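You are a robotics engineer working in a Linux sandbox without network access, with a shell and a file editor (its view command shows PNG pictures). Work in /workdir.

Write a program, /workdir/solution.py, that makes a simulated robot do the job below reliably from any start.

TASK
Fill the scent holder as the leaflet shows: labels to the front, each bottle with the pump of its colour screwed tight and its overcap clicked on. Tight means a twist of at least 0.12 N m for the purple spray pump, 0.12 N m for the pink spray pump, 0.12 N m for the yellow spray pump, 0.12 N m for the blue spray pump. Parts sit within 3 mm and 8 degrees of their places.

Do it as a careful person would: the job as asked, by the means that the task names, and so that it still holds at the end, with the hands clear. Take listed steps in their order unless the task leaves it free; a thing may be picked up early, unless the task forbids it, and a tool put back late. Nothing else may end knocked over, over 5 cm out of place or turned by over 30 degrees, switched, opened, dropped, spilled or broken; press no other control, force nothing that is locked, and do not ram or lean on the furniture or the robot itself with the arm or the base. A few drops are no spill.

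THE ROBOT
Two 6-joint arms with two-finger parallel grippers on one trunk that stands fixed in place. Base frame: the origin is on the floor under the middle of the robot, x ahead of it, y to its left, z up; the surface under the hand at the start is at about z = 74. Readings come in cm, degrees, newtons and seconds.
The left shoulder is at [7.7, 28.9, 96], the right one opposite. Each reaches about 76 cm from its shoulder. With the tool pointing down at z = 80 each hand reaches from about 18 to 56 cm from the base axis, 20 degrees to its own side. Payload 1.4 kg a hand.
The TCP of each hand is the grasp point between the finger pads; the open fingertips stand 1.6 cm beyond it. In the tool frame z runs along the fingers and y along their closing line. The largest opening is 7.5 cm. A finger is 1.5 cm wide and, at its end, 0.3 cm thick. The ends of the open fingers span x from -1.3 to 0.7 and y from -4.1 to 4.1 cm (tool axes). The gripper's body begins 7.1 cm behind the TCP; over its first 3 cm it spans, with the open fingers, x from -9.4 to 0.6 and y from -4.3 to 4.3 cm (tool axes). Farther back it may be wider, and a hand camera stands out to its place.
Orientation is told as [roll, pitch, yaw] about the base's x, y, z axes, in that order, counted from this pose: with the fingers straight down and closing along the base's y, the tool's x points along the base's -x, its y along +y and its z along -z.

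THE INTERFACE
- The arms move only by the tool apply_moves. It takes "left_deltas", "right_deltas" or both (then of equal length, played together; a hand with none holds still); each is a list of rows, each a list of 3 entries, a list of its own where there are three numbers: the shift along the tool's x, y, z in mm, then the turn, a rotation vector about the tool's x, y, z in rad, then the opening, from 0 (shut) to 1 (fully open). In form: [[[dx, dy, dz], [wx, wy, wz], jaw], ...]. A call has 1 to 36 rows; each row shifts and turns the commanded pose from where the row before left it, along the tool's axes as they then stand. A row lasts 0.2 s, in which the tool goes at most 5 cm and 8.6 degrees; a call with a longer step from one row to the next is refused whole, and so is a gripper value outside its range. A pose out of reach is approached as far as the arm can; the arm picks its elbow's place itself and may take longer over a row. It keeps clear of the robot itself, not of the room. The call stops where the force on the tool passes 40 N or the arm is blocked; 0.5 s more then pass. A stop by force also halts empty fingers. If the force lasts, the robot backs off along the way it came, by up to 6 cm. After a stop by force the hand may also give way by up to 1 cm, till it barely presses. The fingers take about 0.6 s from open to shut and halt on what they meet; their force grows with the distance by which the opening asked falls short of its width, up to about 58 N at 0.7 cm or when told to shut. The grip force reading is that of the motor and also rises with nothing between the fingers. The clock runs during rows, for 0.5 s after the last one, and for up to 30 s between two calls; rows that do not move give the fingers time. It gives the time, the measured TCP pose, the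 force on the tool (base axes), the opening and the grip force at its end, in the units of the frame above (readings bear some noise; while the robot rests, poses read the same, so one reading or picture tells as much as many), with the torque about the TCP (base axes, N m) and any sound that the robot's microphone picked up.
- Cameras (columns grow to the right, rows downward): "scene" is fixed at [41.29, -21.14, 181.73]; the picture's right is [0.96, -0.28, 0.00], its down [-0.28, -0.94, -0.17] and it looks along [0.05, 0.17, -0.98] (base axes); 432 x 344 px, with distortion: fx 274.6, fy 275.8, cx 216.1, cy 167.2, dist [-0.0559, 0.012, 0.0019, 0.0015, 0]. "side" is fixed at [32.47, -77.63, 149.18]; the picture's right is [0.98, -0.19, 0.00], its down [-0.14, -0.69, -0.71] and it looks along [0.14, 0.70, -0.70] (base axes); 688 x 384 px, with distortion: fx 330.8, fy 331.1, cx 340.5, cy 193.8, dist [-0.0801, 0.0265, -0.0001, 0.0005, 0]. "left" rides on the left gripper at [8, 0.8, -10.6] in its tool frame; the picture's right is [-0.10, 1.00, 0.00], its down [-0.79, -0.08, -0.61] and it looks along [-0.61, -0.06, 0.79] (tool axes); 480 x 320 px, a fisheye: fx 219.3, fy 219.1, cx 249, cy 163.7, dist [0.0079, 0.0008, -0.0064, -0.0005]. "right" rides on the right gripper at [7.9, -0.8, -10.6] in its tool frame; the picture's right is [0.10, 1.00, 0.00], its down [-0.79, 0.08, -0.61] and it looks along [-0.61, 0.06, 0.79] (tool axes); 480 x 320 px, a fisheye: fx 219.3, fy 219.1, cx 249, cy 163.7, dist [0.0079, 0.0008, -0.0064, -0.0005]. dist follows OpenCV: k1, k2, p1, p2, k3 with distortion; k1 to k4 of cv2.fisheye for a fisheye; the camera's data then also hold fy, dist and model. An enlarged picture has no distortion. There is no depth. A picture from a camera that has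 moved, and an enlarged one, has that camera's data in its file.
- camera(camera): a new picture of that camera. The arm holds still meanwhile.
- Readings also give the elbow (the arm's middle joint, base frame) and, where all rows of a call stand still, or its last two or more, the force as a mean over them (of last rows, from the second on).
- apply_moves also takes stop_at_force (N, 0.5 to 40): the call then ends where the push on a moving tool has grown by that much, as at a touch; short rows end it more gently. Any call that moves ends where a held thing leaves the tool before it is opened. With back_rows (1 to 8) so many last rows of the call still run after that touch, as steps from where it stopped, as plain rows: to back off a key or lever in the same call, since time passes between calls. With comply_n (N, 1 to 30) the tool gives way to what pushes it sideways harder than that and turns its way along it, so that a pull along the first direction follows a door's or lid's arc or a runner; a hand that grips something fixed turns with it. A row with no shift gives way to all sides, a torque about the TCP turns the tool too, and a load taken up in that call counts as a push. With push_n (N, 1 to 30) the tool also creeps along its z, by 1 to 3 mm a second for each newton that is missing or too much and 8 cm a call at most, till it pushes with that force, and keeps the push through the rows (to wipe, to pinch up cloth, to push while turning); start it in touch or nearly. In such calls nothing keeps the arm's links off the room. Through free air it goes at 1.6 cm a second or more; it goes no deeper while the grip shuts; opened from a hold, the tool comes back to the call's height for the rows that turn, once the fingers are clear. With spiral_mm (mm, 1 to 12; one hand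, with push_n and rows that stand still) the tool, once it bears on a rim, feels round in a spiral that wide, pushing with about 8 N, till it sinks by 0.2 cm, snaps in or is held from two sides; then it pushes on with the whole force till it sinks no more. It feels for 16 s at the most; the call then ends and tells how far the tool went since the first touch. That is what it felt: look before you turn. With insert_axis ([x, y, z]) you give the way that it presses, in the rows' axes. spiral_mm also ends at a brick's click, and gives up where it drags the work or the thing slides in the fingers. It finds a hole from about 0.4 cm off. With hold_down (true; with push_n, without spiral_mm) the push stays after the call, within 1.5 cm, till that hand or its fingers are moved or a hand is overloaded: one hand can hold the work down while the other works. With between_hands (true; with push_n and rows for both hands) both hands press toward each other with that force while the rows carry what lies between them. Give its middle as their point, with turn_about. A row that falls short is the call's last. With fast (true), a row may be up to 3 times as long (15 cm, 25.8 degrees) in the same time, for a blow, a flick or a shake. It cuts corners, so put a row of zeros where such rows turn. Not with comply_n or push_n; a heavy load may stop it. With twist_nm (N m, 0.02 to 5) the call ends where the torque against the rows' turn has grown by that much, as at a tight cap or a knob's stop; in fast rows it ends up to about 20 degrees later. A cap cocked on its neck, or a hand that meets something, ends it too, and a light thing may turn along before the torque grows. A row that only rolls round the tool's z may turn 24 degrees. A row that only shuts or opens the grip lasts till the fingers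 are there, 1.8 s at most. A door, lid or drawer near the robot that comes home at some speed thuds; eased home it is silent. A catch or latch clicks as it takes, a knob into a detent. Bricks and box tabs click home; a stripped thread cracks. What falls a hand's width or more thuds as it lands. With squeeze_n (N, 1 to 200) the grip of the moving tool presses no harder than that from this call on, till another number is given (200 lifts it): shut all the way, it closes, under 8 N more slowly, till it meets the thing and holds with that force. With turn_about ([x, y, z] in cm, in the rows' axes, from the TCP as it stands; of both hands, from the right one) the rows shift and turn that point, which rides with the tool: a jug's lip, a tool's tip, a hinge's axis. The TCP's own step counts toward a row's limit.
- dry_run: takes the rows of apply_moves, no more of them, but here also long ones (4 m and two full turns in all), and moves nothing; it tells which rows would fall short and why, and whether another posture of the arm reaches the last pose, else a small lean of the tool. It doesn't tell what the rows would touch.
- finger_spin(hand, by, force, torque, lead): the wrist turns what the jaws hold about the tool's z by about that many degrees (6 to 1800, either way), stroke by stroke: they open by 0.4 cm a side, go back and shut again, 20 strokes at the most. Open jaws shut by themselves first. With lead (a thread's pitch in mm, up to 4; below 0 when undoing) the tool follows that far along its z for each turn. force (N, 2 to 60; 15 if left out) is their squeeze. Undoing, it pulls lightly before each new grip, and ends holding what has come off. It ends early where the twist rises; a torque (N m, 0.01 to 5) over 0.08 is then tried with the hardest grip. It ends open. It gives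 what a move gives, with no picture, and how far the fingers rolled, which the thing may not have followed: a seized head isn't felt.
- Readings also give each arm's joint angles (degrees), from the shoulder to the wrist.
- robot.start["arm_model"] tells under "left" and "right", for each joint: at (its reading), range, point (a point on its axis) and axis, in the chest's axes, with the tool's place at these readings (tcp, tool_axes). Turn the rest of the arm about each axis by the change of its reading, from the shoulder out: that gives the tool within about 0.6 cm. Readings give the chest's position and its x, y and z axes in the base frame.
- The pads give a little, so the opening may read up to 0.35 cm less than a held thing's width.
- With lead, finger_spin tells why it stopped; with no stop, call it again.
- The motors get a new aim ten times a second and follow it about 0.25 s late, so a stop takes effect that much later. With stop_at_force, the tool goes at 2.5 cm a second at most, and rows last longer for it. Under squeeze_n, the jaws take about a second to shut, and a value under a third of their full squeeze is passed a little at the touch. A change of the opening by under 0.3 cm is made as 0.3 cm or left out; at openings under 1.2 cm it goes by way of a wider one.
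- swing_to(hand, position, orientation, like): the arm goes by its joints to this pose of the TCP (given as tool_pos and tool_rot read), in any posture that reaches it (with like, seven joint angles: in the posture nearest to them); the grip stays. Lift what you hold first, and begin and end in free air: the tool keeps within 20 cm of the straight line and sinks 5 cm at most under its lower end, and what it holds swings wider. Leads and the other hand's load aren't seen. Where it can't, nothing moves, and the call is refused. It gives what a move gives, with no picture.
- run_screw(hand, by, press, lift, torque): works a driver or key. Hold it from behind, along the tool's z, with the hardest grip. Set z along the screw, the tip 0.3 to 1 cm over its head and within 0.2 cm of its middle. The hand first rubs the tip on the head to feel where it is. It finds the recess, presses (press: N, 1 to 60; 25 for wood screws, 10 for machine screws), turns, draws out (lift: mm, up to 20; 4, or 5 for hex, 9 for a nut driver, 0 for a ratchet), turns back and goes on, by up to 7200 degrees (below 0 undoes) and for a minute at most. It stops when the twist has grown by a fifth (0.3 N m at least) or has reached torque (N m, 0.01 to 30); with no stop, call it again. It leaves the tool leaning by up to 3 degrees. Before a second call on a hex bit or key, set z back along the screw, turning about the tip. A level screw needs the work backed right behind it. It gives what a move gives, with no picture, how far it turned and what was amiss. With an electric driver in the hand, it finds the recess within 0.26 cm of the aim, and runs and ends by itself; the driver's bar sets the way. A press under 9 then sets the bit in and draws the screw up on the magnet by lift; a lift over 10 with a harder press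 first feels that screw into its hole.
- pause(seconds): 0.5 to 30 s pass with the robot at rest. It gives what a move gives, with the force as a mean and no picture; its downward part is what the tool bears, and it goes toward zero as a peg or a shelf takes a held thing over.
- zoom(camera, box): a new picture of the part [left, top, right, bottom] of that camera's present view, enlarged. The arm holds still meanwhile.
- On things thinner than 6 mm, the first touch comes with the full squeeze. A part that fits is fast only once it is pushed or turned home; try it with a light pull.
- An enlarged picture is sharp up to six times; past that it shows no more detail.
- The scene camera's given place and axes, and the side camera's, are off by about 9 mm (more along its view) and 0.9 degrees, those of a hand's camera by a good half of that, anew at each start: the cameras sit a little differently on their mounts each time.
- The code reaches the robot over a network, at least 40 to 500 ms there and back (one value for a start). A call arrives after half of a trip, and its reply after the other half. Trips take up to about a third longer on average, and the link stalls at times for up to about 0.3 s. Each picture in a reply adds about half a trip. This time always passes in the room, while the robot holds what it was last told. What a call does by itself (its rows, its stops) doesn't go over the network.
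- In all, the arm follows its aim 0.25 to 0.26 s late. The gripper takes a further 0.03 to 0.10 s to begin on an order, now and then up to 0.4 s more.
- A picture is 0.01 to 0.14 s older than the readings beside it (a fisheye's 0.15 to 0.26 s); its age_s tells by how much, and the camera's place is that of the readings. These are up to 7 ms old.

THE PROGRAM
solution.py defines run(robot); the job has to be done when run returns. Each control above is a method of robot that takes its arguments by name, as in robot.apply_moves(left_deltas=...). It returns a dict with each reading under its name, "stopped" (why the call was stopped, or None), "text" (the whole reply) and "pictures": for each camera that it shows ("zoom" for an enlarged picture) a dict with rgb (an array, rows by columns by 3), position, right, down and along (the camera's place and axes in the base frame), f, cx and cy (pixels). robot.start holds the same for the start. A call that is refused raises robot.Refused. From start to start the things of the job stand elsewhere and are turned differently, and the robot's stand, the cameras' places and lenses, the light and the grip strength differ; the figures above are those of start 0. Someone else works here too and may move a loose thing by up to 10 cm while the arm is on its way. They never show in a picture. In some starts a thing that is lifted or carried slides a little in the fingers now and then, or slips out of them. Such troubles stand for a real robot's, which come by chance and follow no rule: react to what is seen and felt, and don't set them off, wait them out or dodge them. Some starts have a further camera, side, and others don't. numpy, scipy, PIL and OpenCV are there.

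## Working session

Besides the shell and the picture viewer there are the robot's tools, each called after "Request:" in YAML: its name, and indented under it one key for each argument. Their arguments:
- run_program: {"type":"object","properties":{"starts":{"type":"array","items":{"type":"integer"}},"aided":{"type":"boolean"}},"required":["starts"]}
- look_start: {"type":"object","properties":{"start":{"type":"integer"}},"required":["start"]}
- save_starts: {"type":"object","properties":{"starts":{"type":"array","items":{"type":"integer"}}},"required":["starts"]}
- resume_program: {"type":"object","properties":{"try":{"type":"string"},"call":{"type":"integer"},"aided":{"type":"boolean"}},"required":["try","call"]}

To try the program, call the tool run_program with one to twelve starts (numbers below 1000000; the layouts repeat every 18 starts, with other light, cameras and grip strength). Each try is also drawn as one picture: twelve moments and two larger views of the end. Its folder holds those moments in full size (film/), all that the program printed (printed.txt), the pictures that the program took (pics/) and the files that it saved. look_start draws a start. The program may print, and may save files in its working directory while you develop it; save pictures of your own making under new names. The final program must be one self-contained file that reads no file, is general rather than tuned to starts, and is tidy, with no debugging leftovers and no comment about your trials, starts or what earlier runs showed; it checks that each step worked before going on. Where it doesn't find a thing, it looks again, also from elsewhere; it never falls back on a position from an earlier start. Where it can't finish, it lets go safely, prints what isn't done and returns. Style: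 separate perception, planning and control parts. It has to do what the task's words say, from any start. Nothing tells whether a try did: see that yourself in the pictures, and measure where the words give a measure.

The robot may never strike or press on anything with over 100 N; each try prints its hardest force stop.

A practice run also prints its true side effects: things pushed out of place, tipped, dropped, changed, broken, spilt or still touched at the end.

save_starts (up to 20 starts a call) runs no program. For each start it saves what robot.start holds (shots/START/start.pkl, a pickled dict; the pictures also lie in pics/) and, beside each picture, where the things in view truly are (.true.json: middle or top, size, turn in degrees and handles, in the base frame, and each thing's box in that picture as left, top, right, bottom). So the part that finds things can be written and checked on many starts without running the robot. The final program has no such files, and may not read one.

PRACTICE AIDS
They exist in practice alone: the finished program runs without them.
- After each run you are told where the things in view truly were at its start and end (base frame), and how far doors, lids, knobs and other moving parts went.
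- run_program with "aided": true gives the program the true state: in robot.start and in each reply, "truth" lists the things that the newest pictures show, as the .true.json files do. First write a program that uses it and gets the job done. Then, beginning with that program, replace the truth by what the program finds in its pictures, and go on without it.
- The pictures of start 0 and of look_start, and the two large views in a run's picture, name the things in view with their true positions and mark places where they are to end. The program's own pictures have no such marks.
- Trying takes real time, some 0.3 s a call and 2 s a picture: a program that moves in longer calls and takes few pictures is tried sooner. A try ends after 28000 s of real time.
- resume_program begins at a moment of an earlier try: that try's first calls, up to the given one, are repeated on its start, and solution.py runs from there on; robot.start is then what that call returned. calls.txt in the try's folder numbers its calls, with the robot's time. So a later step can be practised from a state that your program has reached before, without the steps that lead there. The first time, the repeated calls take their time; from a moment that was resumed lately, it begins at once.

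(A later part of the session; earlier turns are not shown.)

```bash
cd /workdir/dev; cat src/3_*.py src/4_*.py
```

```text
# ======================================================================================
# Planning
# ======================================================================================

# How each kind is held: its width, the height of the grip on it, the opening on the way
# in, the squeeze (N), and how far the hand rises to be clear.
Hold = namedtuple("Hold", "width height opening squeeze rise")
HOLDS = {"bottle": Hold(2 * BOTTLE_HALF, 5.6, 6.2, 25, 7.0),
         "pump": Hold(2 * COLLAR_RADIUS, 1.2, 4.3, 20, 8.3),
         "cap": Hold(2 * CAP_RADIUS, 1.9, 4.3, 12, 4.5)}
PAD = 0.9
LEANS = np.arange(0, 66, 5)
PARKED = {hand: tool_pose((19, 50 * side, 97), 58 * side, 0) for hand, side in zip(HANDS, (1, -1))}

Transfer = namedtuple("Transfer", "hand grasp goal final")


@lru_cache(64)
def hand_spheres(opening):
    """Rows of x, y, z and radius that cover the hand, with a margin, in the tool frame."""
    finger = [(0.6, 0.2, 1.6, 0.12), (-0.57, 0.2, 1.6, 0.12), (0.6, 0.4, 0.5, 0.3),
              (-1.4, 0.4, 0.5, 0.3), (0.6, 0.6, -0.6, 0.35), (-2.3, 0.6, -0.6, 0.35),
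              (0.2, 0.9, -2.2, 0.8), (-1.8, 0.9, -2.2, 0.8), (-3.5, 0.9, -2.2, 0.8)]
    finger += [(x, 1.1, -4.2, 1.3) for x in (-0.3, -2.6, -4.9)]
    finger += [(x, 1.2, -6.4, 1.7) for x in (-0.6, -4.0, -7.4)]
    spheres = [(x, side * (opening / 2 + y), z, r) for x, y, z, r in finger for side in (1, -1)]
    spheres += [(x, y, -9.0, 2.6) for x in (-0.9, -4.4, -7.9) for y in (-3.2, 0, 3.2)]
    spheres += [(-4.4, 0, z, 5.5) for z in (-13, -17, -21, -25)]
    spheres += [(3.0, 0, -12.5, 1.8), (5.6, 0, -12.0, 1.8), (8.6, 0, -11.4, 3.0)]
    return np.array(spheres)


def load_spheres(kind, in_hand):
    """Spheres that cover a held thing, in the tool frame."""
    rows = {"bottle": [(x, y, z, 0.9) for x, y, z in corners((-1.4, 1.4), (-1.4, 1.4), (0.8, 4, 7))]
            + [(0, 0, 9, 1.2)],
            "pump": [(0, 0, z, 0.4) for z in (-6.5, -4.5, -2.5)] + [(0, 0, 1, 1.4), (0, 0, 3, 1)],
            "cap": [(0, 0, 1, 1.4), (0, 0, 2, 1.4)]}[kind]
    rows = np.array(rows, float)
    return np.c_[apply(in_hand, rows[:, :3]), rows[:, 3]]


def gaps(poses, spheres, bodies, horizon=4.0):
    """The room that each sphere has at each tool pose, up to the horizon."""
    points = spheres[:, :3] @ poses[:, :3, :3].transpose(0, 2, 1) + poses[:, None, :3, 3]
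    radii = np.tile(spheres[:, 3], len(poses))
    points = points.reshape(-1, 3)
    room = np.minimum(points[:, 2] - TABLE - radii, horizon)
    for body in bodies:
        for solid in body.shape:
            if solid.facing is None:
                offsets = points - apply(body.pose, solid.middle)
                near = np.einsum("ij,ij->i", offsets, offsets) < (solid.radius + radii + horizon) ** 2
                gap = solid.gap(apply(inverse(body.pose), points[near])) - radii[near]
                room[near] = np.minimum(room[near], gap)
    return room.reshape(len(poses), -1)


def line(start, end, step=2.0):
    """Poses along the straight way, without the first."""
    spin = Rotation.from_matrix(end[:3, :3] @ start[:3, :3].T).as_rotvec()
    count = int(np.ceil(max(distance(start, end), 25 * np.linalg.norm(spin), 1e-6) / step))
    return np.array([pose(Rotation.from_rotvec(t * spin).as_matrix() @ start[:3, :3],
                          (1 - t) * start[:3, 3] + t * end[:3, 3])
                     for t in np.arange(1, count + 1) / count])


def grasp_pose(kind, heading, lean):
    """The tool's pose in the frame of the thing that it holds."""
    return tool_pose((0, 0, HOLDS[kind].height), heading, lean) @ shift(z=-PAD)


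@lru_cache(None)
def grasp_table(kind):
    """Grasps by [sort, variant]; those of one sort hold the thing in the same way."""
    if kind == "bottle":
        return np.array([[grasp_pose(kind, heading, lean)]
                         for lean in LEANS for heading in range(0, 360, 90)])
    return np.array([[grasp_pose(kind, heading, lean) for heading in range(0, 360, 10)]
                     for lean in LEANS])


class Planner:
    """Chooses hands, grasps, viewpoints and ways that the arms reach and that hit nothing."""

    def __init__(self, scene, models):
        self.scene, self.models = scene, models

    def bearing(self, hand, point):
        x, y = (point - self.models[hand].chain.points[0])[:2]
        return np.degrees(np.arctan2(y, x))

    def strain(self, hand, poses, least=5.0):
        """A cost that grows toward the joints' limits; inf where they are too near."""
        low, high = self.models[hand].chain.limits
        q = self.models[hand].joints(poses)
        room = np.degrees(np.nan_to_num(np.minimum(q - low, high - q), nan=-1.0))
        room[:, 2] = (room[:, 2] - 8) * 0.6
        cost = (np.clip(1 - room / 25, 0, 1) ** 2).sum(1)
        return np.where(room.min(1) > least, cost, np.inf)

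    def hand_cost(self, hand, poses, kind, bodies):
        """The cost of having the open hand at these poses, and of rising from them."""
        hold = HOLDS[kind]
        cost = self.strain(hand, poses)
        some = np.isfinite(cost)
        cost[some] += self.strain(hand, shift(z=hold.rise) @ poses[some]) if some.any() else 0
        for rise in (0, hold.rise / 2):
            some = np.isfinite(cost)
            if some.any():
                room = gaps(shift(z=rise) @ poses[some], hand_spheres(hold.opening), bodies, 1.0)
                crowding = 0.25 * ((1 - room) ** 2).sum(1)
                cost[some] += np.where(room.min(1) > 0, crowding, np.inf)
        return cost + 0.7 * (1 + poses[:, 2, 2])

    def grasp_costs(self, thing, placements):
        """Costs by [placement, hand, sort, variant]."""
        table = grasp_table(thing.kind)
        poses = np.array(placements)[:, None, None] @ table
        bodies = self.scene.bodies(thing)
        return np.stack([self.hand_cost(hand, poses.reshape(-1, 4, 4), thing.kind, bodies)
                         .reshape(poses.shape[:3]) for hand in HANDS], 1)

    def free_spots(self, thing):
        """Upright poses on the table, with room around, where the thing may be set down."""
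        spots = grid((32, 37, 42), np.arange(-24, 25, 6))
        room = [body.shape[0].gap(apply(inverse(body.pose), spots[:, :3, 3] + 1.5 * UP))
                for body in self.scene.bodies(thing)]
        spots = spots[np.min(room, 0) > 6]
        yaws = range(0, 360, 15) if thing.kind == "bottle" else (0,)
        return [spot @ turn("Z", yaw) for spot in spots for yaw in yaws]

    def transfer(self, thing, goal, direct=True):
        """The next move of the thing: to its goal, or else to a spot from which that works."""
        now, end = self.grasp_costs(thing, [thing.pose, goal])
        total = now.min(-1) + end.min(-1)
        target, final = goal, True
        if not direct or total.min() > 5:
            spots = self.free_spots(thing) if thing.kind != "pump" else []
            if spots:
                between = self.grasp_costs(thing, spots).min(-1)
                second = (between + end.min(-1)).min((1, 2))
                ways = now.min(-1) + between + second[:, None, None] + 2
                best = ways.min((1, 2)).argmin()
                if not direct or ways.min() < total.min():
                    total, target, final = ways[best], spots[best], False
        if not np.isfinite(total.min()):
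            raise Setback(f"no hand can bring the {thing} to its place")
        hand, sort = np.unravel_index(total.argmin(), total.shape)
        grasp = grasp_table(thing.kind)[sort, now[hand, sort].argmin()]
        return Transfer(HANDS[hand], grasp, target, final)

    def best_yaw(self, hand, thing, goal, in_hand):
        """The goal of a round thing, turned about its axis so that the hand is at ease."""
        goals = np.array([goal @ turn("Z", yaw) for yaw in range(0, 360, 5)])
        cost = self.hand_cost(hand, goals @ inverse(in_hand), thing.kind, self.scene.bodies(thing))
        if not np.isfinite(cost.min()):
            raise Setback(f"the {hand} hand cannot place the {thing} as it holds it")
        return goals[cost.argmin()]

    def viewpoint(self, hand, points, aside=0, lean=25, range_=24, but=()):
        """A tool pose, near the one asked for, from which the camera sees these points well."""
        target = points.mean(0)
        bearing = self.bearing(hand, target)
        eye = self.models[hand].mount[:3, 3]
        options = corners(aside + np.arange(-60, 61, 15), np.arange(-30, 56, 10),
                          range_ + np.array([-3, 0, 4, 8, 14]))
        poses = np.array([tool_pose(target, bearing + a, b) @ shift(*-eye - d * np.array([-0.38, 0, 0.92]))
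                          for a, b, d in options])
        cost = (self.strain(hand, poses, 8)
                + (abs(options - [aside, lean, range_]) / [45, 35, 14]).sum(1))
        bodies = self.scene.bodies()
        cost[gaps(poses, hand_spheres(FULL_OPENING), bodies).min(1) < 3] = np.inf
        if not np.isfinite(cost.min()):
            raise Setback(f"the {hand} hand has no place to look from")
        for k in cost.argsort()[:40]:
            cost[k] += 4 * hidden(apply(poses[k], eye), points, self.scene.bodies(*but)).mean() - 10
        return poses[cost.argmin()]

    def arc(self, hand, start, end, lift, bow, extra_turn):
        """A way round the shoulder that rises by `lift` and draws in by `bow` on its middle."""
        pivot = self.models[hand].chain.points[0] * [1, 1, 0]
        ends = np.array([start[:3, 3], end[:3, 3]]) - pivot
        polar = np.c_[np.hypot(*ends.T[:2]), np.arctan2(ends[:, 1], ends[:, 0]), ends[:, 2]]
        change = Rotation.from_matrix(end[:3, :3] @ start[:3, :3].T)
        yaw = wrap(2 * np.arctan2(*change.as_quat()[2:]), 2 * np.pi)
        tip = (Rotation.from_rotvec(-yaw * UP) * change).as_rotvec()
        yaw -= np.sign(yaw) * 2 * np.pi * extra_turn
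        length = distance(start, end) + 2 * np.hypot(lift, bow) + 20 * np.hypot(yaw, np.linalg.norm(tip))
        s = np.linspace(0, np.pi, int(length / 2.5) + 3)[1:, None]
        t, bump = (1 - np.cos(s)) / 2, np.sin(s)
        radius, angle, z = (polar[0] + t * (polar[1] - polar[0]) + bump * [-bow, 0, lift]).T
        poses = np.tile(np.eye(4), (len(t), 1, 1))
        poses[:, :3, 3] = pivot + np.c_[radius * np.cos(angle), radius * np.sin(angle), z]
        poses[:, :3, :3] = (Rotation.from_rotvec(t * yaw * UP)
                            * Rotation.from_rotvec(t * tip)).as_matrix() @ start[:3, :3]
        return poses

    def route(self, hand, start, end, spheres, but=()):
        """A way through free air, as low and as straight as keeps well clear of all things."""
        bodies = self.scene.bodies(*but)
        at_ends = gaps(np.array([start, end]), spheres, bodies)
        shapes = sorted(itertools.product((0, 2, 4, 7, 11, 16), (0, 4, 9, 15), (0, 1)),
                        key=lambda shape: shape[0] + 0.7 * shape[1] + 30 * shape[2])
        best, best_lack = None, 2.2
        for shape in shapes:
            path = self.arc(hand, start, end, *shape)
            if np.isfinite(self.strain(hand, path, 0.5)).all():
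                away = [np.linalg.norm(path[:, :3, 3] - T[:3, 3], axis=1)[:, None] for T in (start, end)]
                wanted = np.minimum(3.0, np.minimum(*(room - 0.2 + 0.2 * far
                                                      for room, far in zip(at_ends, away))))
                room = gaps(path, spheres, bodies)
                lack = (wanted - room).max() + 5 * (room < np.minimum(wanted, 0.6) - 0.2).any()
                if lack < 0.1:
                    return path
                if lack < best_lack:
                    best, best_lack = path, lack
        if best is None:
            raise Setback(f"the {hand} hand finds no free way")
        return best


# ======================================================================================
# Control
# ======================================================================================

class Arm:
    """Moves one arm. Each joint is aimed past its goal by as much as friction holds it back."""

    FRICTION = np.radians([0.45, 1.65, 1.1, 0.85, 0.85, 0.8])
    STILL, PLAY = np.radians([0.06, 0.2])

    def __init__(self, robot, hand, model):
        self.robot, self.hand, self.model, self.chain = robot, hand, model, model.chain
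        self.note(robot.start)
        self.aim, self.drive, self.aim_known = self.q.copy(), self.q.copy(), False
        self.bias, self.band = np.zeros(6), self.FRICTION.copy()
        self.sense = np.zeros(6)
        self.jaw = FULL_OPENING

    def note(self, reading):
        """Takes over a reply; the tool's place refines the coarser joint readings."""
        self.reading = reading
        q = np.radians(np.array(reading[self.hand + "_joint angles"])[Chain.MOVING])
        place = self.chain.forward(q)[0][0, :3, 3]
        slopes = self.chain.jacobian(q, place)[:3]
        miss = np.array(reading[self.hand + "_tool_pos"]) - place
        self.q = q + slopes.T @ np.linalg.solve(slopes @ slopes.T + 400 * np.eye(3), miss)
        self.width = reading[self.hand + "_gripper_width"]
        self.force = np.array(reading[self.hand + "_wrist_force"])

    @property
    def tool(self):
        return self.model.tool(self.q)

    @property
    def camera(self):
        return self.tool @ self.model.mount

    @property
    def fingers(self):
        return Body(finger_shape(round(self.width, 1)), self.tool)

    def swing(self, q):
        """Goes to these joint angles by an absolute command, so the aim is known again."""
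        T = self.chain.forward(q)[0][0]
        angles = Rotation.from_matrix(T[:3, :3] @ TOOL_DOWN).as_euler("xyz", degrees=True)
        self.note(self.robot.swing_to(hand=self.hand, position=T[:3, 3].tolist(),
                                      orientation=angles.tolist(),
                                      like=np.insert(np.degrees(q), 2, 0).tolist()))
        self.aim, self.aim_known = q.copy(), True
        self.bias[:], self.sense[:] = 0, 0

    def send(self, aims, **options):
        """Plays joint aims as rows of tool steps. Returns why the arm stopped, if it did."""
        low, high = self.chain.limits
        aims = np.clip(aims, low + 0.01, high - 0.01)
        poses = self.chain.forward(np.vstack([self.aim, aims]))[0]
        rows, last = [], poses[0]
        for target in poses[1:]:
            step = to_twist(inverse(last) @ target)
            parts = int(max(np.linalg.norm(step[:3]) / 4.8, np.linalg.norm(step[3:]) / 0.145)) + 1
            spin = Rotation.from_rotvec(-np.outer(np.arange(parts), step[3:] / parts))
            rows += [[move.tolist(), (step[3:] / parts).tolist(), self.jaw / FULL_OPENING]
                     for move in spin.apply(10 * step[:3] / parts)]
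            last = target
        for first in range(0, len(rows), 36):
            self.note(self.robot.apply_moves(**{self.hand + "_deltas": rows[first:first + 36]},
                                             **options))
            if self.reading["stopped"]:
                self.aim, self.aim_known = self.q + self.bias, False
                return self.reading["stopped"]
        self.aim = aims[-1]
        return None

    def follow_joints(self, goals, rest=3, **options):
        """Drives the joints through these angles; at the end they ease off, lest they creep."""
        goals = np.array(goals)
        for k in range(len(goals) - 2, -1, -1):
            goals[k] = np.clip(goals[k + 1], goals[k] - self.PLAY, goals[k] + self.PLAY)
        aims, q, slack = [], self.q, self.aim - self.q
        for goal in goals:
            moving = abs(goal - q) > self.STILL
            sense = np.sign(goal - q)
            slack = np.where(moving, self.bias + sense * self.band, slack)
            self.sense = np.where(moving, sense, self.sense)
            q = np.where(moving, goal, q)
            aims.append(q + slack)
        self.drive = aims[-1]
        eased = q + self.bias + np.clip(slack - self.bias, -0.4 * self.band, 0.4 * self.band)
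        stopped = self.send(aims + [self.drive] * rest + [eased], **options)
        if stopped:
            raise Setback(f"the {self.hand} arm was stopped: {stopped}")

    def follow(self, poses, rest=3, **options):
        goals = self.model.joints(poses)
        if np.isnan(goals).any():
            raise Setback(f"a pose is out of the {self.hand} arm's reach")
        self.follow_joints(goals, rest, **options)

    def learn(self, before, old_sense, driven=True):
        """Joints that have just moved freely show where their friction lets go."""
        moved = (self.q - before) * self.sense > self.STILL
        excess = (self.drive - self.q - self.bias) * self.sense - self.band
        excess = np.where(driven & (moved | (excess > 0)), excess, 0)
        widen = np.clip(self.band + excess / 2 * (old_sense == -self.sense),
                        0.5 * self.FRICTION, 1.7 * self.FRICTION) - self.band
        self.band += widen
        self.bias += (excess - widen) * self.sense

    def move(self, goal, step=1.5, leg=10.0):
        """Goes straight to a pose through free air; each leg makes up for the one before."""
        for target in line(self.tool, goal, leg):
            before, old_sense = self.q, self.sense
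            self.follow(line(self.tool, target, step))
            self.learn(before, old_sense)

    def miss(self, goal, point):
        """What the tool lacks to the goal: the shift of a point in its frame, and the turn."""
        tool = self.tool
        return np.r_[apply(goal, point) - apply(tool, point),
                     Rotation.from_matrix(goal[:3, :3] @ tool[:3, :3].T).as_rotvec()]

    def nudge(self, goal, point, scale=np.array([1, 1, 1, 7, 7, 7])):
        """One short step toward a pose, without the joints that would hardly move."""
        miss = scale * self.miss(goal, point)
        slopes = scale[:, None] * self.chain.jacobian(self.q, apply(self.tool, point))
        used = np.ones(6, bool)
        for _ in range(3):
            step = np.linalg.solve((slopes * used).T @ (slopes * used) + 2 * np.eye(6),
                                   (slopes * used).T @ miss)
            least = np.where(np.sign(step) == self.sense, 1.1 * self.STILL, 0.22 * self.FRICTION)
            used &= abs(step) > least
        self.follow_joints([self.q + step * used])
        return used

    def settle(self, goal, point=(0, 0, PAD), within=0.1, tries=8, height=1.0):
        """Corrects until the point is within reach of its goal. Returns what is left."""
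        scale = np.array([1, 1, height, 7, 7, 7])
        for attempt in range(tries + 1):
            miss = scale * self.miss(goal, point)
            left = max(np.linalg.norm(miss[:3]), np.linalg.norm(miss[3:]))
            if left < within or attempt == tries:
                return left
            before, old_sense = self.q, self.sense
            self.learn(before, old_sense, self.nudge(goal, point, scale))

    def height(self, goal, point):
        """How far the point still stands above its goal."""
        return -self.miss(goal, point)[2]

    def sink(self, goal, point, step=0.4, lag=0.7):
        """Goes down to the goal in short steps until it catches. Returns the height left."""
        height = asked = self.height(goal, point)
        while height > 0.1 and height - asked < lag:
            asked = min(asked, height) - step
            self.nudge(shift(z=asked) @ goal, point)
            height = self.height(goal, point)
        return height

    def set_jaw(self, opening, squeeze=None):
        self.jaw = opening
        options = {} if squeeze is None else {"squeeze_n": squeeze}
        self.send([self.aim] * (2 if squeeze is None else 4), **options)
```

```bash
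cd /workdir/dev; cat src/5_*.py; cat dbg.py; cat x1.py
```

```text
# ======================================================================================
# The job
# ======================================================================================

def outline_box(thing, margin):
    """The corners of a box round the thing."""
    points = apply(thing.pose, np.vstack([solid.points for solid in thing.shape]))
    return corners(*zip(points.min(0) - margin, points.max(0) + margin))


class Job:
    SEARCH = [(0, 0), (0, 0), (0.13, 0), (-0.13, 0), (0, 0.1), (0, -0.1), (0.25, 0), (-0.25, 0),
              (0.13, 0.13), (-0.13, -0.13), (0.13, -0.13), (-0.13, 0.13)]

    def __init__(self, robot):
        self.calibration = Calibration(robot.start)
        self.cameras = Cameras(robot, self.calibration)
        self.scene = Scene()
        self.planner = Planner(self.scene, self.calibration.models)
        self.arms = {hand: Arm(robot, hand, self.calibration.models[hand]) for hand in HANDS}
        self.parked = set()
        self.held = None
        self.in_hand = None

    # ---- moving about

    def travel(self, arm, goal):
        """Takes the hand through free air, with the other arm out of the way."""
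        for other in self.arms.values():
            if other is not arm:
                self.park(other)
        self.parked.discard(arm.hand)
        self.go(arm, goal)

    def go(self, arm, goal):
        if not arm.aim_known:
            arm.swing(arm.q)
        spheres = hand_spheres(round(arm.width, 1))
        if self.held:
            spheres = np.vstack([spheres, load_spheres(self.held.kind, self.in_hand)])
        before = arm.q
        arm.follow(self.planner.route(arm.hand, arm.tool, goal, spheres, [self.held]))
        arm.learn(before, arm.sense)

    def park(self, arm):
        if arm.hand not in self.parked:
            self.go(arm, PARKED[arm.hand])
            self.parked.add(arm.hand)

    # ---- looking

    def look(self, arm, points):
        """A close-up of these points, and the fingers as they stand in it."""
        picture = self.cameras.close_up(arm.hand, arm.camera, points)
        return picture, Body(arm.fingers.shape, arm.model.tool(picture.joints))

    def survey(self):
        for arm in self.arms.values():
            self.park(arm)
        for name in self.calibration.given:
            if self.scene.missing():
                self.scene.survey(self.cameras.overview(name))

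    def sight_holder(self, name, picture, others):
        holder = self.scene.holder
        near = around(holder.pose, 4.5, range(-9, 10, 3))
        shape = holder_shape(tuple(self.scene.order or ()))
        found = search(picture, shape, near, (2, 2, 1.5, 3, 3, 4), others)
        if found.score > 0.3:
            found = fit(picture, Body(shape, found.pose), (2, 2, 2, 4, 4, 4), others, 0.4)
        if found.score > 0.65:
            self.calibration.add(name, picture, found)
            return found.pose
        return None

    def sight_fingers(self, arm):
        for opening in (4.5, FULL_OPENING):
            arm.set_jaw(opening)
            arm.send([arm.aim] * 2)
            shape = finger_shape(round(arm.width, 2), 3)
            picture, fingers = self.look(arm, apply(arm.tool, corners((-2, 2), (-5, 5), (-1, 2))))
            tries = [fit(picture, Body(shape, fingers.pose @ shift(x, y)), [0.6] * 6, (), 0.6,
                         fingers.pose) for x in (-0.5, 0, 0.5) for y in (-0.5, 0, 0.5)]
            found = max(tries, key=lambda result: result.score)
            if found.score > 0.3:
                self.calibration.add(arm.hand, picture, found, of_holder=False)

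    def update_calibration(self):
        """Solves anew; what the scene camera found moves with that camera."""
        old = self.calibration.camera("scene")
        self.calibration.solve()
        new = self.calibration.camera("scene")
        for thing in self.scene.things:
            if thing.pose is not None:
                line_of_sight = new[:3, :3] @ apply(inverse(old), thing.middle)
                seen = new[:3, 3] + line_of_sight * (thing.middle[2] - new[2, 3]) / line_of_sight[2]
                thing.pose = shift(*seen - thing.middle) @ thing.pose
        self.scene.holder.pose = self.calibration.holder

    def calibrate(self):
        """Looks at the holder from many postures to learn where the hands truly are."""
        scene, holder = self.scene, self.scene.holder
        self.calibration.holder = standing(*holder.pose[:2, 3], yaw_of(holder.pose))
        picture = self.cameras.close_up("scene", self.calibration.camera("scene"),
                                        outline_box(holder, 3))
        self.sight_holder("scene", picture, scene.bodies(holder))
        plates = np.zeros((len(POCKETS), len(COLOURS)))
        for arm, side in zip(self.arms.values(), (1, -1)):
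            views = [(0, 15, 36, 0), (40, 10, 32, 4), (30, 45, 30, -5), (0, 50, 34, 0),
                     (-35, 35, 28, 5), (-30, 0, 27, 0), (5, 25, 24, -4)]
            for k, (aside, lean, range_, y) in enumerate(views):
                target = apply(holder.pose, corners((-3, 3), side * y + np.arange(-8, 9, 4), [2]))
                self.travel(arm, self.planner.viewpoint(arm.hand, target, side * aside, lean,
                                                        range_, [holder]))
                if k == 0:
                    self.sight_fingers(arm)
                picture, fingers = self.look(arm, outline_box(holder, 3 if k < 2 else 1))
                others = [*scene.bodies(holder), fingers]
                seen = self.sight_holder(arm.hand, picture, others)
                if seen is not None:
                    plates += read_plates(picture, seen, others)
                    order = [COLOURS[k] for k in plates.argmax(1)]
                    if len(set(order)) == len(order) and plates.max(1).min() > 0.5:
                        scene.order = order
                if k in (0, 2, len(views) - 1):
                    self.update_calibration()

    def locate(self, arm, thing, leeway=2.0):
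        """Finds a thing near where it is thought to be, from where the hand is now."""
        picture, fingers = self.look(arm, outline_box(thing, 0.7 * leeway + 0.3))
        others = [*self.scene.bodies(thing, self.scene.stand if thing.kind == "pump" else None),
                  fingers]
        yaws = range(-45, 45, 9) if thing.kind == "bottle" and leeway > 1 else (0,)
        found = search(picture, thing.shape, around(thing.pose, leeway, yaws), Scene.NEAR_BY, others)
        if found.score < 0.5:
            raise Setback(f"the {thing} is not where it was")
        thing.pose = found.pose
        if thing.kind == "bottle":
            thing.note_label(picture, others)

    def refine(self, arm, thing, spread=(0.3, 0.3, 0.4, 0.5, 0.5, 1)):
        """Fits a thing whose place is nearly known. Tells whether it is there."""
        picture, fingers = self.look(arm, outline_box(thing, 0.8))
        found = fit(picture, Body(thing.shape, thing.pose), spread,
                    [*self.scene.bodies(thing), fingers])
        if found.score > 0.5:
            thing.pose = found.pose
        return found.score > 0.5

    def inspect(self, thing):
        """Looks at a loose thing from near by; a bottle from more sides till its label shows."""
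        arm = self.arms["left" if thing.middle[1] > 0 else "right"]
        for aside in (0, 45, -45):
            self.travel(arm, self.planner.viewpoint(arm.hand, outline_box(thing, -0.7), aside,
                                                    but=[thing]))
            height = thing.pose[2, 3]
            self.locate(arm, thing)
            thing.pose = standing(*thing.pose[:2, 3], yaw_of(thing.pose), height)
            if thing.kind != "bottle" or thing.label_known:
                break

    def check_hold(self, arm, leeway=0.5):
        """Measures how the held thing sits in the fingers."""
        thing = self.held
        if abs(arm.width - HOLDS[thing.kind].width + 0.15) > 0.45:
            raise Setback(f"the {thing} is not in the fingers")
        thing.pose = arm.tool @ self.in_hand
        shape = pump_shape(thing.colour, tube=True) if thing.kind == "pump" else thing.shape
        if thing.kind == "bottle":
            shape = squeezed(shape, self.in_hand[1, :3],
                             min(1, (arm.width + 0.03) / HOLDS[thing.kind].width))
        picture, fingers = self.look(arm, outline_box(Body(shape, thing.pose), 0.5))
        others = [fingers, *self.scene.bodies(thing)] if thing.kind == "pump" else [fingers]
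        found = fit(picture, Body(shape, fingers.pose @ self.in_hand),
                    (leeway, 0.15, leeway, 1, 8 * leeway, 1), others, leeway, fingers.pose)
        if found.score < 0.4:
            raise Setback(f"the {thing} does not sit in the fingers as it should")
        self.in_hand, thing.pose = inverse(fingers.pose) @ found.pose, found.pose

    # ---- handling

    def pick(self, arm, thing, grasp):
        hold = HOLDS[thing.kind]
        arm.jaw = hold.opening
        self.travel(arm, shift(z=hold.rise) @ thing.pose @ grasp)
        arm.move(shift(z=0.45 * hold.rise) @ thing.pose @ grasp)
        self.locate(arm, thing, 1.0)
        arm.settle(shift(z=0.45 * hold.rise) @ thing.pose @ grasp, within=0.25, height=0.3)
        arm.move(shift(z=0.4) @ thing.pose @ grasp, 1.0)
        arm.settle(thing.pose @ grasp, within=0.12)
        self.locate(arm, thing, 0.6)
        arm.settle(thing.pose @ grasp, within=0.15)
        arm.set_jaw(0, hold.squeeze)
        self.held, self.in_hand = thing, inverse(thing.pose @ grasp) @ thing.pose
        self.check_hold(arm)
        arm.move(shift(z=hold.rise) @ arm.tool, 0.5, 2.2)
        self.check_hold(arm)

    def release(self, arm):
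        thing, hold = self.held, HOLDS[self.held.kind]
        thing.pose = arm.tool @ self.in_hand
        arm.set_jaw(hold.opening)
        self.held = None
        arm.move(shift(z=hold.rise) @ arm.tool, 1.5)

    def sight_pocket(self, arm, thing):
        """The bottle's goal as the hand's camera sees the holder from here."""
        holder, goal = self.scene.holder, self.scene.goal(thing)
        thing.pose = arm.tool @ self.in_hand
        picture, fingers = self.look(arm, apply(goal, corners((-9, 9), (-4, 4), (0, 3))))
        others = [*self.scene.bodies(holder), fingers]
        found = fit(picture, Body(holder_shape(tuple(self.scene.order)), holder.pose),
                    (0.6, 0.6, 0.5, 0.7, 0.7, 1.5), others, 0.7, shift(*goal[:3, 3]))
        if found.score < 0.4:
            raise Setback("the holder is not where it was")
        return found.pose @ inverse(holder.pose) @ goal

    def feed(self, arm, goal, point, start):
        """Lowers the held thing to a goal; where it catches, it is lifted and tried again."""
        tool, point = goal @ inverse(self.in_hand), apply(self.in_hand, point)
        along = arm.camera[:2, 2] / np.linalg.norm(arm.camera[:2, 2])
        for ahead, aside in self.SEARCH:
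            target = shift(*ahead * along + aside * along[::-1] * [-1, 1]) @ tool
            arm.settle(shift(z=start) @ target, point, 0.07, height=0.4)
            height = arm.sink(target, point)
            say('feed', ahead, aside, arm.miss(tool, point)[:3], arm.force)
            if height < 0.3:
                return
            start = min(start, height + 0.4)
        raise Setback(f"the {self.held} does not go in")

    def seat(self, arm, thing):
        """Lowers the held bottle into its pocket."""
        depth = HOLDER_HEIGHT - POCKET_FLOOR
        goal = self.scene.goal(thing)
        self.travel(arm, shift(z=depth + 4) @ goal @ inverse(self.in_hand))
        arm.move(shift(z=depth + 1.5) @ goal @ inverse(self.in_hand))
        self.check_hold(arm)
        goal = self.sight_pocket(arm, thing)
        arm.settle(shift(z=depth + 0.8) @ goal @ inverse(self.in_hand), self.in_hand[:3, 3], 0.2,
                   height=0.4)
        self.feed(arm, goal, (0, 0, 0), depth - 0.15)
        self.release(arm)

    def set_down(self, arm, spot):
        """Stands the held thing on the table."""
        tool, foot = spot @ inverse(self.in_hand), self.in_hand[:3, 3]
        self.travel(arm, shift(z=4) @ tool)
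        self.check_hold(arm)
        tool = spot @ inverse(self.in_hand)
        arm.settle(shift(z=1) @ tool, foot, 0.2, height=0.5)
        arm.sink(shift(z=-1) @ tool, foot, lag=0.5)
        self.release(arm)
import pickle, io, time, os, base64, zlib, traceback
LOGF=open('log.txt','w',buffering=1); NC=[0]; NP=[0]; RAW=[]; CLK=[0]; T0=time.time()
def say(*a):
    LOGF.write('[%d %.0fs] '%(NC[0],CLK[0])+' '.join(np.array2string(x,precision=2,suppress_small=True,max_line_width=200) if isinstance(x,np.ndarray) else ('%.2f'%x if isinstance(x,float) else str(x)) for x in a)+'\n')
def pz(T): return 'xyz %s yaw %.1f lean %.1f'%(T[:3,3].round(2),yaw_of(T),lean_of(T))
def tz(T): return 'xyz %s head %.0f lean %.0f'%(T[:3,3].round(1),np.degrees(np.arctan2(-T[0,1],T[1,1])),180-lean_of(T))
class Spy:
    def __init__(s,r): s.r=r; s.start=r.start; s.Refused=r.Refused; s.last=None
    def __getattr__(s,n):
        f=getattr(s.r,n)
        def g(**k):
            r=f(**k); NC[0]+=1; CLK[0]=r.get('clock',CLK[0]); s.last=r
            if r.get('stopped'): say('STOP',r['stopped'])
            for l in r['text'].split('\n'):
                if any(w in l.lower() for w in ('sound','click','thud','crack','heard','short','slid','left the')): say('TEXT',l[:300])
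            RAW.append((NC[0],n,k,{a:b for a,b in r.items() if a!='pictures'}))
            return r
        return g
def shot(picture,bodies=(),others=(),tag=''):
    im=np.clip(picture.rgb[...,::-1]*230,0,255).astype(np.uint8).copy()
    for b in bodies:
        for e in visible_edges(picture,b,[o for o in others if o is not b]):
            off,q=find_edge(picture,e,3)
            for x,f,s in zip(e.pixels,off,q):
                ok=s>.3 and abs(f)<1.8
                cv2.circle(im,tuple(int(round(v)) for v in x),1,(0,255,0) if ok else (0,0,255),-1)
    if picture.joints is not None: im=im[::-1,::-1].copy()
    cv2.putText(im,'%d %s'%(NC[0],tag),(3,14),0,0.5,(0,255,255),1); NP[0]+=1
    cv2.imwrite('o%04d_%03d.jpg'%(NC[0],NP[0]),im)
DEPTH=[0]
def _wrap_fit(f,name):
    def g(picture,*a,**k):
        DEPTH[0]+=1
        try: r=f(picture,*a,**k)
        finally: DEPTH[0]-=1
        if DEPTH[0]==0:
            keep_case(name,picture,a,k,r)
            shape=a[0].shape if name=='fit' else a[0]; others=a[2 if name=='fit' else 3] if len(a)>(2 if name=='fit' else 3) else k.get('others',())
            if shape[0].paint!='dark' and picture.rgb.shape[0]<700:
                shot(picture,[Body(shape,r.pose)] if r.pose is not None else [],others,'%s %s %.2f'%(name,shape[0].paint,r.score))
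            if shape[0].paint!='dark': say('   ',name,shape[0].paint,float(r.score),pz(r.pose) if r.pose is not None else None)
        return r
    return g
fit=_wrap_fit(fit,'fit'); search=_wrap_fit(search,'search')
_settle=Arm.settle
def _s(self,goal,*a,**k):
    n=NC[0]; p=a[0] if a else k.get('point',(0,0,PAD)); m=self.miss(goal,p); r=_settle(self,goal,*a,**k); say('    settle',m[:3],'->',self.miss(goal,p)[:3],float(r),'in',NC[0]-n); return r
Arm.settle=_s
STATES=[]
_send=Arm.send
def _sd(self,aims,**k):
    r=_send(self,aims,**k); STATES.append((NC[0],self.hand,self.q,self.aim.copy(),self.aim_known,self.force,np.array(self.reading[self.hand+'_ft_torque']),self.chain.jacobian(self.q,self.chain.forward(self.q)[0][0,:3,3]))); return r
Arm.send=_sd
def _trace(cls,names):
    for n in names:
        def mk(f,n):
            def g(self,*a,**k):
                say(n,*[tz(x) if isinstance(x,np.ndarray) and x.shape==(4,4) else getattr(x,'hand',x) for x in a if not isinstance(x,(list,Picture))]); return f(self,*a,**k)
            return g
        if hasattr(cls,n): setattr(cls,n,mk(getattr(cls,n),n))
_trace(Job,'survey calibrate inspect pick release go seat set_down insert screw click recover'.split())
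class _P(pickle.Pickler):
    def persistent_id(s,o):
        if isinstance(o,Spy): return 'robot'
        if isinstance(o,type) and globals().get(o.__name__) is o and o.__module__==Job.__module__: return o.__name__
CASES=[]; NZ=[0]
_zoom=Cameras.zoom
def _z(self,name,low,high):
    p=_zoom(self,name,low,high); p.src=(NZ[0],name,self.gains[name]); NZ[0]+=1; return p
Cameras.zoom=_z
def _key(b): return b
def keep_case(name,picture,a,k,r):
    if hasattr(picture,'src'):
        b=io.BytesIO(); _P(b).dump(dict(n=NC[0],name=name,src=picture.src,focal=picture.focal,centre=picture.centre,camera=picture.camera,joints=picture.joints,a=a,k=k,r=r)); CASES.append(zlib.compress(b.getvalue()))
def checkpoint(job,tag):
    b=io.BytesIO(); job.cameras.lenses={n:{**{k:v for k,v in d.items()},'rgb':np.zeros(d['rgb'].shape,np.uint8)} for n,d in job.cameras.lenses.items()}
    _P(b).dump(job); open('ck_%04d_%s.b64'%(NC[0],tag),'w').write(base64.b64encode(zlib.compress(b.getvalue())).decode()); say('CHECKPOINT',tag)
def restore(robot,text,n):
    class U(pickle.Unpickler):
        def persistent_load(s,p): return robot if p=='robot' else globals()[p]
    NC[0]=n; return U(io.BytesIO(zlib.decompress(base64.b64decode(text)))).load()
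def guarded(main):
    def run(robot):
        try: main(Spy(robot))
        except Exception: say(traceback.format_exc()); print(traceback.format_exc()[-400:])
        say('END real %.0f s'%(time.time()-T0)); pickle.dump(RAW,open('raw.pkl','wb')); pickle.dump(STATES,open('states.pkl','wb')); pickle.dump((NZ[0],CASES),open('cases.pkl','wb'))
    return run
def bottle(job,b):
    sc=job.scene
    for k in range(4):
        job.inspect(b); plan=job.planner.transfer(b,sc.goal(b),b.label_known); arm=job.arms[plan.hand]; say(b,b.label_odds,plan.hand,plan.final,tz(plan.grasp),pz(plan.goal))
        job.pick(arm,b,plan.grasp)
        if plan.final:
            job.seat(arm,b); b.pose=sc.goal(b); job.locate(arm,b,0.6); say('SEATED',to_twist(inverse(sc.goal(b))@b.pose)*[1,1,1,57,57,57]); b.pose=sc.goal(b); return
        job.set_down(arm,plan.goal)
@guarded
def run(robot):
    job=Job(robot)
    for arm in job.arms.values():
        arm.swing(arm.model.joints(PARKED[arm.hand])[0]); job.parked.add(arm.hand)
    job.survey(); job.calibrate(); sc=job.scene
    for h in HANDS: e=job.calibration.models[h].errors; say(h,np.degrees(e[:9]),e[9:15],np.degrees(e[15:]))
    for t in sc.things: say(t,pz(t.pose) if t.pose is not None else None)
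    checkpoint(job,'cal')
    for c in sc.order: bottle(job,sc.bottles[c]); checkpoint(job,c)
```

```bash
cd /workdir/dev; for f in x5.py x6.py x7.py x8.py x9.py x10.py; do echo "=== $f"; cat $f; done; cat build.py ed.py ov.sh plot.py fr.py
```

```text
=== x5.py
def snap(job,arm,T,tag,box=((-2.5,2.5),(-2.5,2.5),(-2,5)),names=('side',)):
    for name in (arm.hand,*names):
        if name in job.cameras.lenses:
            shot(job.cameras.close_up(name,arm.camera if name in HANDS else job.calibration.camera(name),apply(T,corners(*box))),tag=tag)
@guarded
def run(robot):
    job=restore(robot,*CK); sc=job.scene; p=job.held; arm=job.arms['right']; b=sc.bottles[p.colour]
    def sight():
        job.check_hold(arm); job.locate(arm,b,0.6)
        mouth=apply(b.pose,(0,0,BOTTLE_HEIGHT))
        return standing(mouth[0],mouth[1],yaw_of(p.pose),mouth[2])
    tool=lambda M,z: shift(z=z)@M@inverse(job.in_hand)
    M=sight(); tip=apply(job.in_hand,(0,0,-TUBE_LENGTH))
    arm.settle(tool(M,TUBE_LENGTH+0.8),tip,0.15)
    M=sight(); tip=apply(job.in_hand,(0,0,-TUBE_LENGTH))
    arm.settle(tool(M,TUBE_LENGTH+0.5),tip,0.12)
    say('sink',arm.sink(tool(M,TUBE_LENGTH-1.2),tip),arm.miss(tool(M,0),tip)[:3])
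    arm.move(tool(M,1.8),0.5,1.5)
    M=sight(); foot=job.in_hand[:3,3]
    arm.settle(tool(M,0.4),foot,0.08,height=0.4)
    checkpoint(job,'collar'); snap(job,arm,M,'before')
    M=sight(); foot=job.in_hand[:3,3]; say('miss',arm.miss(tool(M,0),foot))
    arm.settle(tool(M,0.3),foot,0.08,height=0.4)
    h=arm.sink(tool(M,-1.6),foot,0.3,0.5); say('sunk',h-1.6,arm.miss(tool(M,0),foot),arm.force)
    snap(job,arm,M,'sunk'); M=sight(); say(pz(inverse(b.pose)@p.pose))
    checkpoint(job,'sunk')
=== x6.py
def snap(job,arm,T,tag,box=((-2.5,2.5),(-2.5,2.5),(-2,5)),names=('side',)):
    for name in (arm.hand,*names):
        if name in job.cameras.lenses:
            shot(job.cameras.close_up(name,arm.camera if name in HANDS else job.calibration.camera(name),apply(T,corners(*box))),tag=tag)
def head(T): return np.degrees(np.arctan2(-T[0,1],T[1,1]))
@guarded
def run(robot):
    job=restore(robot,*CK); sc=job.scene; p=job.held; arm=job.arms['right']; b=sc.bottles[p.colour]
    axis=apply(b.pose,(0,0,9.05)); z=axis[2]
    at=lambda h,z: shift(axis[0],axis[1],z)@turn('Z',h)@grasp_pose('pump',0,30)
    def arc(h0,h1,z,step=4):
        n=int(abs(h1-h0)/step)+1; return np.array([at(h,z) for h in np.linspace(h0,h1,n+1)[1:]])
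    h=head(arm.tool); foot=job.in_hand[:3,3]
    for k in range(9):
        while h>1:
            h1=max(0,h-20); arm.follow(arc(h,h1,z-0.25)); h=h1
            say('turn',h,float(head(arm.tool)-h),arm.miss(at(h,z),foot)[:3],arm.force,np.array(arm.reading['right_ft_torque']),arm.width)
        arm.set_jaw(3.9); job.held=None; p.pose=shift(*axis[:2],z)
        job.locate(arm,b,0.6); job.locate(arm,p,0.6); say('REL',pz(inverse(b.pose)@p.pose)); z=p.pose[2,3]
        checkpoint(job,'s%d'%k)
        h=80; before=arm.q; arm.follow(arc(0,h,z,7)); arm.learn(before,arm.sense); arm.settle(at(h,z),within=0.15)
        arm.set_jaw(0,15)
=== x7.py
def head(T): return np.degrees(np.arctan2(-T[0,1],T[1,1]))
@guarded
def run(robot):
    job=restore(robot,*CK); sc=job.scene; p=sc.pumps['purple']; arm=job.arms['right']; b=sc.bottles[p.colour]
    axis=p.pose[:3,3]; z=axis[2]
    at=lambda h,z: shift(axis[0],axis[1],z)@turn('Z',h)@grasp_pose('pump',0,30)
    def arc(h0,h1,z,step=4):
        n=int(abs(h1-h0)/step)+1; return np.array([at(h,z) for h in np.linspace(h0,h1,n+1)[1:]])
    foot=job.in_hand[:3,3]
    for k,sq in enumerate((8,8,8,8,12,16,22,30,45)):
        h=80; before=arm.q; arm.follow(arc(0,h,z,7)); arm.learn(before,arm.sense); arm.settle(at(h,z),within=0.15)
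        arm.set_jaw(0,sq); say('squeeze',sq,arm.reading['right_grasp_force'])
        while h>1:
            h1=max(0,h-20); arm.follow(arc(h,h1,z-0.1)); h=h1
            say('turn',h,float(head(arm.tool)-h),arm.miss(at(h,z),foot)[:3],arm.force,np.array(arm.reading['right_ft_torque']),arm.width,np.degrees(arm.drive-arm.q)[3:])
        arm.set_jaw(3.9); job.held=None; p.pose=shift(*axis[:2],z)
        job.locate(arm,b,0.6); job.locate(arm,p,0.6); say('REL',pz(inverse(b.pose)@p.pose),pz(b.pose)); z=p.pose[2,3]
        checkpoint(job,'t%d'%k)
=== x8.py
def snap(job,arm,T,tag,box=((-2.5,2.5),(-2.5,2.5),(-2,5)),names=('side',)):
    for name in (arm.hand,*names):
        if name in job.cameras.lenses:
            shot(job.cameras.close_up(name,arm.camera if name in HANDS else job.calibration.camera(name),apply(T,corners(*box))),tag=tag)
@guarded
def run(robot):
    job=restore(robot,*CK); sc=job.scene; p=sc.pumps['purple']; c=sc.caps['purple']; arm=job.arms['right']; b=sc.bottles[p.colour]
    arm.move(shift(z=5)@arm.tool)
    job.inspect(c); plan=job.planner.transfer(c,sc.goal(c)); arm=job.arms[plan.hand]; say(plan.hand,plan.final,tz(plan.grasp),pz(plan.goal))
    job.pick(arm,c,plan.grasp); say('width',arm.width,pz(inverse(plan.grasp)),pz(job.in_hand))
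    goal=job.planner.best_yaw(arm.hand,c,sc.goal(c),job.in_hand)
    job.travel(arm,shift(z=4.5)@goal@inverse(job.in_hand))
    def sight():
        job.check_hold(arm); job.locate(arm,b,0.6); p.pose=sc.goal(p); job.refine(arm,p); say('REL',pz(inverse(b.pose)@p.pose))
        x,y,z=apply(p.pose,(0,0,COLLAR_HEIGHT)); return standing(x,y,yaw_of(goal),z)
    tool=lambda M,z: shift(z=z)@M@inverse(job.in_hand)
    M=sight(); foot=job.in_hand[:3,3]
    arm.settle(tool(M,3.1),foot,0.12); M=sight(); foot=job.in_hand[:3,3]
    arm.settle(tool(M,2.7),foot,0.1); checkpoint(job,'over')
    say('sink',arm.sink(tool(M,1.2),foot),arm.miss(tool(M,0),foot)[:3])
    arm.settle(tool(M,1.1),foot,0.07); snap(job,arm,M,'mid')
    say('sink',arm.sink(tool(M,-.3),foot,0.3,0.5)-.3,arm.miss(tool(M,0),foot)[:3],arm.force)
    snap(job,arm,M,'sunk'); job.check_hold(arm); job.locate(arm,b,0.6); say('REL',pz(inverse(b.pose)@c.pose))
    checkpoint(job,'sunk')
    KP=np.array([80,80,80,10,10,10.]); q0=arm.q
    for F in (3,6,9,12,15,18,21,24,27):
        J=arm.chain.jacobian(q0,apply(arm.chain.forward(q0)[0][0],foot)); slack=-J[2]/100*F/KP
        arm.send([q0+arm.bias+slack]*4)
        say(F,arm.miss(tool(M,0),foot)*[1,1,1,57,57,57],arm.force,np.array(arm.reading['right_ft_torque']),np.degrees(arm.aim-arm.q))
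        if 'click' in arm.reading['text'].lower(): say(arm.reading['text']); say(list(arm.reading)); break
    snap(job,arm,M,'pressed')
    arm.send([q0+arm.bias+slack*k for k in (.7,.4,.2,0,0)])
    job.release(arm); job.locate(arm,b,0.6);job.refine(arm,c); say('REL',pz(inverse(b.pose)@c.pose))
=== x9.py
def wiggle(arm,target,point,radius,push,n=8,turns=1.25):
    scale=np.array([1,1,1,7,7,7]); J=scale[:,None]*arm.chain.jacobian(arm.q,apply(arm.tool,point))
    J[:,1]=0; inv=np.linalg.solve(J.T@J+2*np.eye(6),J.T)
    miss=scale*arm.miss(target,point); miss[2]=-push
    a=np.arange(1,int(n*turns)+1)*2*np.pi/n; r=radius*np.minimum(1,np.arange(1,len(a)+1)/2)
    goals=[arm.q+inv@(miss+[x,y,0,0,0,0]) for x,y in zip([*r*np.cos(a),0],[*r*np.sin(a),0])]
    arm.follow_joints(goals,2)
@guarded
def run(robot):
    job=restore(robot,*CK); sc=job.scene; b=job.held; arm=job.arms['left']
    depth = HOLDER_HEIGHT - POCKET_FLOOR; goal=sc.goal(b)
    arm.move(shift(z=depth + 2.0) @ goal @ inverse(job.in_hand),0.5)
    for ahead,aside in ((0,0),(-.25,0),(.25,0),(0,.25),(0,-.25),(.2,.2),(-.2,.2),(.2,-.2),(-.2,-.2),(0,0),(.35,0),(0,-.35)):
        arm.move(shift(z=depth + 0.7) @ goal @ inverse(job.in_hand),0.4)
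        job.check_hold(arm); goal = job.sight_pocket(arm, b); foot=job.in_hand[:3,3]
        along = arm.camera[:2, 2] / np.linalg.norm(arm.camera[:2, 2]); side=along[::-1]*[-1,1]; tool=goal@inverse(job.in_hand)
        target=shift(*ahead*along+aside*side)@tool
        def off(): m=-arm.miss(tool,foot); return np.r_[m[:2]@along,m[:2]@side,m[2],np.degrees(m[3:])]
        arm.settle(shift(z=depth+0.1)@target,foot,0.1,height=0.4)
        h=arm.sink(shift(z=1.0)@target,foot,0.3,0.4)+1; say('TRY',ahead,aside,off(),arm.force)
        for r in (.3,.45,.6,.8):
            if h<1.4: break
            wiggle(arm,target,foot,r,0.35); h=arm.height(target,foot); say('   WIG',r,off(),arm.force)
        if h<1.4: say('   IN',arm.sink(tool,foot),off(),arm.force)
=== x10.py
@guarded
def run(robot):
    job=restore(robot,*CK); sc=job.scene; arm=job.arms['left']
    arm.move(shift(z=3)@arm.tool); out=[]
    for pair in ((0,1),(2,4),(3,5)):
        e=np.zeros(6); e[list(pair)]=1; q0=arm.q.copy(); rest=q0+arm.bias; arm.send([rest]*3); q0=arm.q.copy()
        T0=arm.chain.forward(q0)[0][0]; p0=np.array(arm.reading['left_tool_pos']); J=arm.chain.jacobian(q0,T0[:3,3])
        a=np.zeros(6); step=np.radians([.06,.1,.1,.1,.1,.1])
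        for sense in (1,-1,1):
            a=(arm.q-q0+sense*0.6*arm.band)*e
            for k in range(26):
                a=a+sense*step*e; arm.send([rest+a]*3)
                out.append((pair,sense,a.copy(),arm.q-q0,np.array(arm.reading['left_tool_pos'])-p0,J,np.array(arm.reading['left_mean force']) if 'left_mean force' in arm.reading else arm.force))
    pickle.dump(out,open('ramp.pkl','wb'))
import glob,sys,subprocess
src=''.join(open(f).read() for f in sorted(glob.glob('/workdir/dev/src/[1-9]_*.py')))
for extra in sys.argv[1:]:
    if ':' in extra:
        r,t=extra.split(':'); f=sorted(glob.glob(f'/workdir/runs/{r}*/ck_*{t}*.b64'))[0]; n=int(f.split('ck_')[1][:4]); print(f.split('/')[-2],n)
        src+='\nCK=(%r,%d)\n'%(open(f).read(),n)
    else: src+='\n\n'+open('/workdir/dev/'+extra).read()
open('/workdir/solution.py','w').write(src)
subprocess.run('cd /workdir && python3 -c "import solution"',shell=True)
def sub(f,a,b,n=1):
    f={'g':'src/1_geometry.py','p':'src/2_perception.py','l':'src/3_planning.py','c':'src/4_control.py','j':'src/5_job.py'}.get(f,f)
    s=open(f).read(); assert s.count(a)>=1,(f,a); assert n==0 or s.count(a)==n,(f,a,s.count(a)); open(f,'w').write(s.replace(a,b))
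#!/bin/bash
# ov.sh dir from to [cols scale]
cd /workdir/runs/$1*; python3 /workdir/dev/mont.py ${4:-5} ${5:-0.7} $(ls o*.jpg | awk -v a=$2 -v b=$3 '{n=substr($0,2,4)+0; if(n>=a&&n<=b)print}' | head -${6:-20})
import cv2,numpy as np
class Ax:
    def __init__(s,xl,yl,title='',w=300,h=180,gy=1,gx=None):
        s.im=np.full((h,w,3),255,np.uint8); s.xl,s.yl,s.w,s.h=xl,yl,w,h
        for y in np.arange(np.ceil(yl[0]/gy),yl[1]/gy)*gy: cv2.line(s.im,s.p(xl[0],y),s.p(xl[1],y),(120,)*3 if abs(y)<1e-9 else (215,)*3)
        if gx:
            for x in np.arange(np.ceil(xl[0]/gx),xl[1]/gx)*gx: cv2.line(s.im,s.p(x,yl[0]),s.p(x,yl[1]),(120,)*3 if abs(x)<1e-9 else (215,)*3)
        cv2.rectangle(s.im,(0,0),(w-1,h-1),(0,0,0)); cv2.putText(s.im,title,(3,11),0,0.38,(0,0,0))
    def p(s,x,y): return (int((x-s.xl[0])/(s.xl[1]-s.xl[0])*s.w),int((s.yl[1]-y)/(s.yl[1]-s.yl[0])*s.h))
    def dot(s,x,y,c=(0,0,0),fill=True): cv2.circle(s.im,s.p(x,y),2,c,-1 if fill else 1)
    def line(s,X,Y,c=(0,0,0)): cv2.polylines(s.im,[np.int32([s.p(x,y) for x,y in zip(X,Y)])],False,c)
from lib import *; S=load(); globals().update({k:v for k,v in S.__dict__.items() if not k.startswith('__')})
import pickle,base64
np.set_printoptions(precision=2,suppress=True,linewidth=200,floatmode='fixed',sign=' ')
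def data(run):
    d=glob.glob('/workdir/runs/'+run+'*')[0]
    R={n:(nm,k,r) for n,nm,k,r in pickle.load(open(d+'/raw.pkl','rb'))}; ST=pickle.load(open(d+'/states.pkl','rb'))
    st=pickle.load(open(glob.glob('/workdir/shots/%s/start.pkl'%run.split('start')[1])[0],'rb'))
    ch={h:Chain(st,h) for h in HANDS}; last={}; out=[]
    for n,h,q,aim,known,f,t,J,*_ in ST:
        rows=R[n][1].get(h+'_deltas')
        if rows and h in last and len(rows)>4 and not R[n][2]['stopped']:
            step=from_twist(np.r_[np.array(rows[-1][0])/10,rows[-1][1]])
            drive=ch[h].inverse(ch[h].forward(aim)[0][0]@inverse(step))[0]
            out.append(dict(n=n,h=h,q=np.degrees(q),dq=np.degrees(q-last[h]),drive=np.degrees(drive-q),eased=np.degrees(aim-q),rows=len(rows),f=f,t=t,ch=ch[h],w=R[n][2][h+'_gripper_width']))
        last[h]=q
    return out
```

```bash
cd /workdir; ls runs | tail -20; ls runs/031*/ | head -30; nproc; free -g
```

```text
015_start7
016_start7
017_start7
018_start7
019_start7
020_start0
020_start1
020_start7
021_start1
021_start7
022_start1
023_start1
024_start1
025_start1
026_start1
027_start1
028_start1
029_start7
030_start7
031_start7
calls.txt
cases.pkl
film
film.png
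log.txt
printed.txt
ramp.pkl
raw.pkl
solution.py
states.pkl
2
               total        used        free      shared  buff/cache   available
Mem:               3           0           3           0           0           3
Swap:              0           0           0
```

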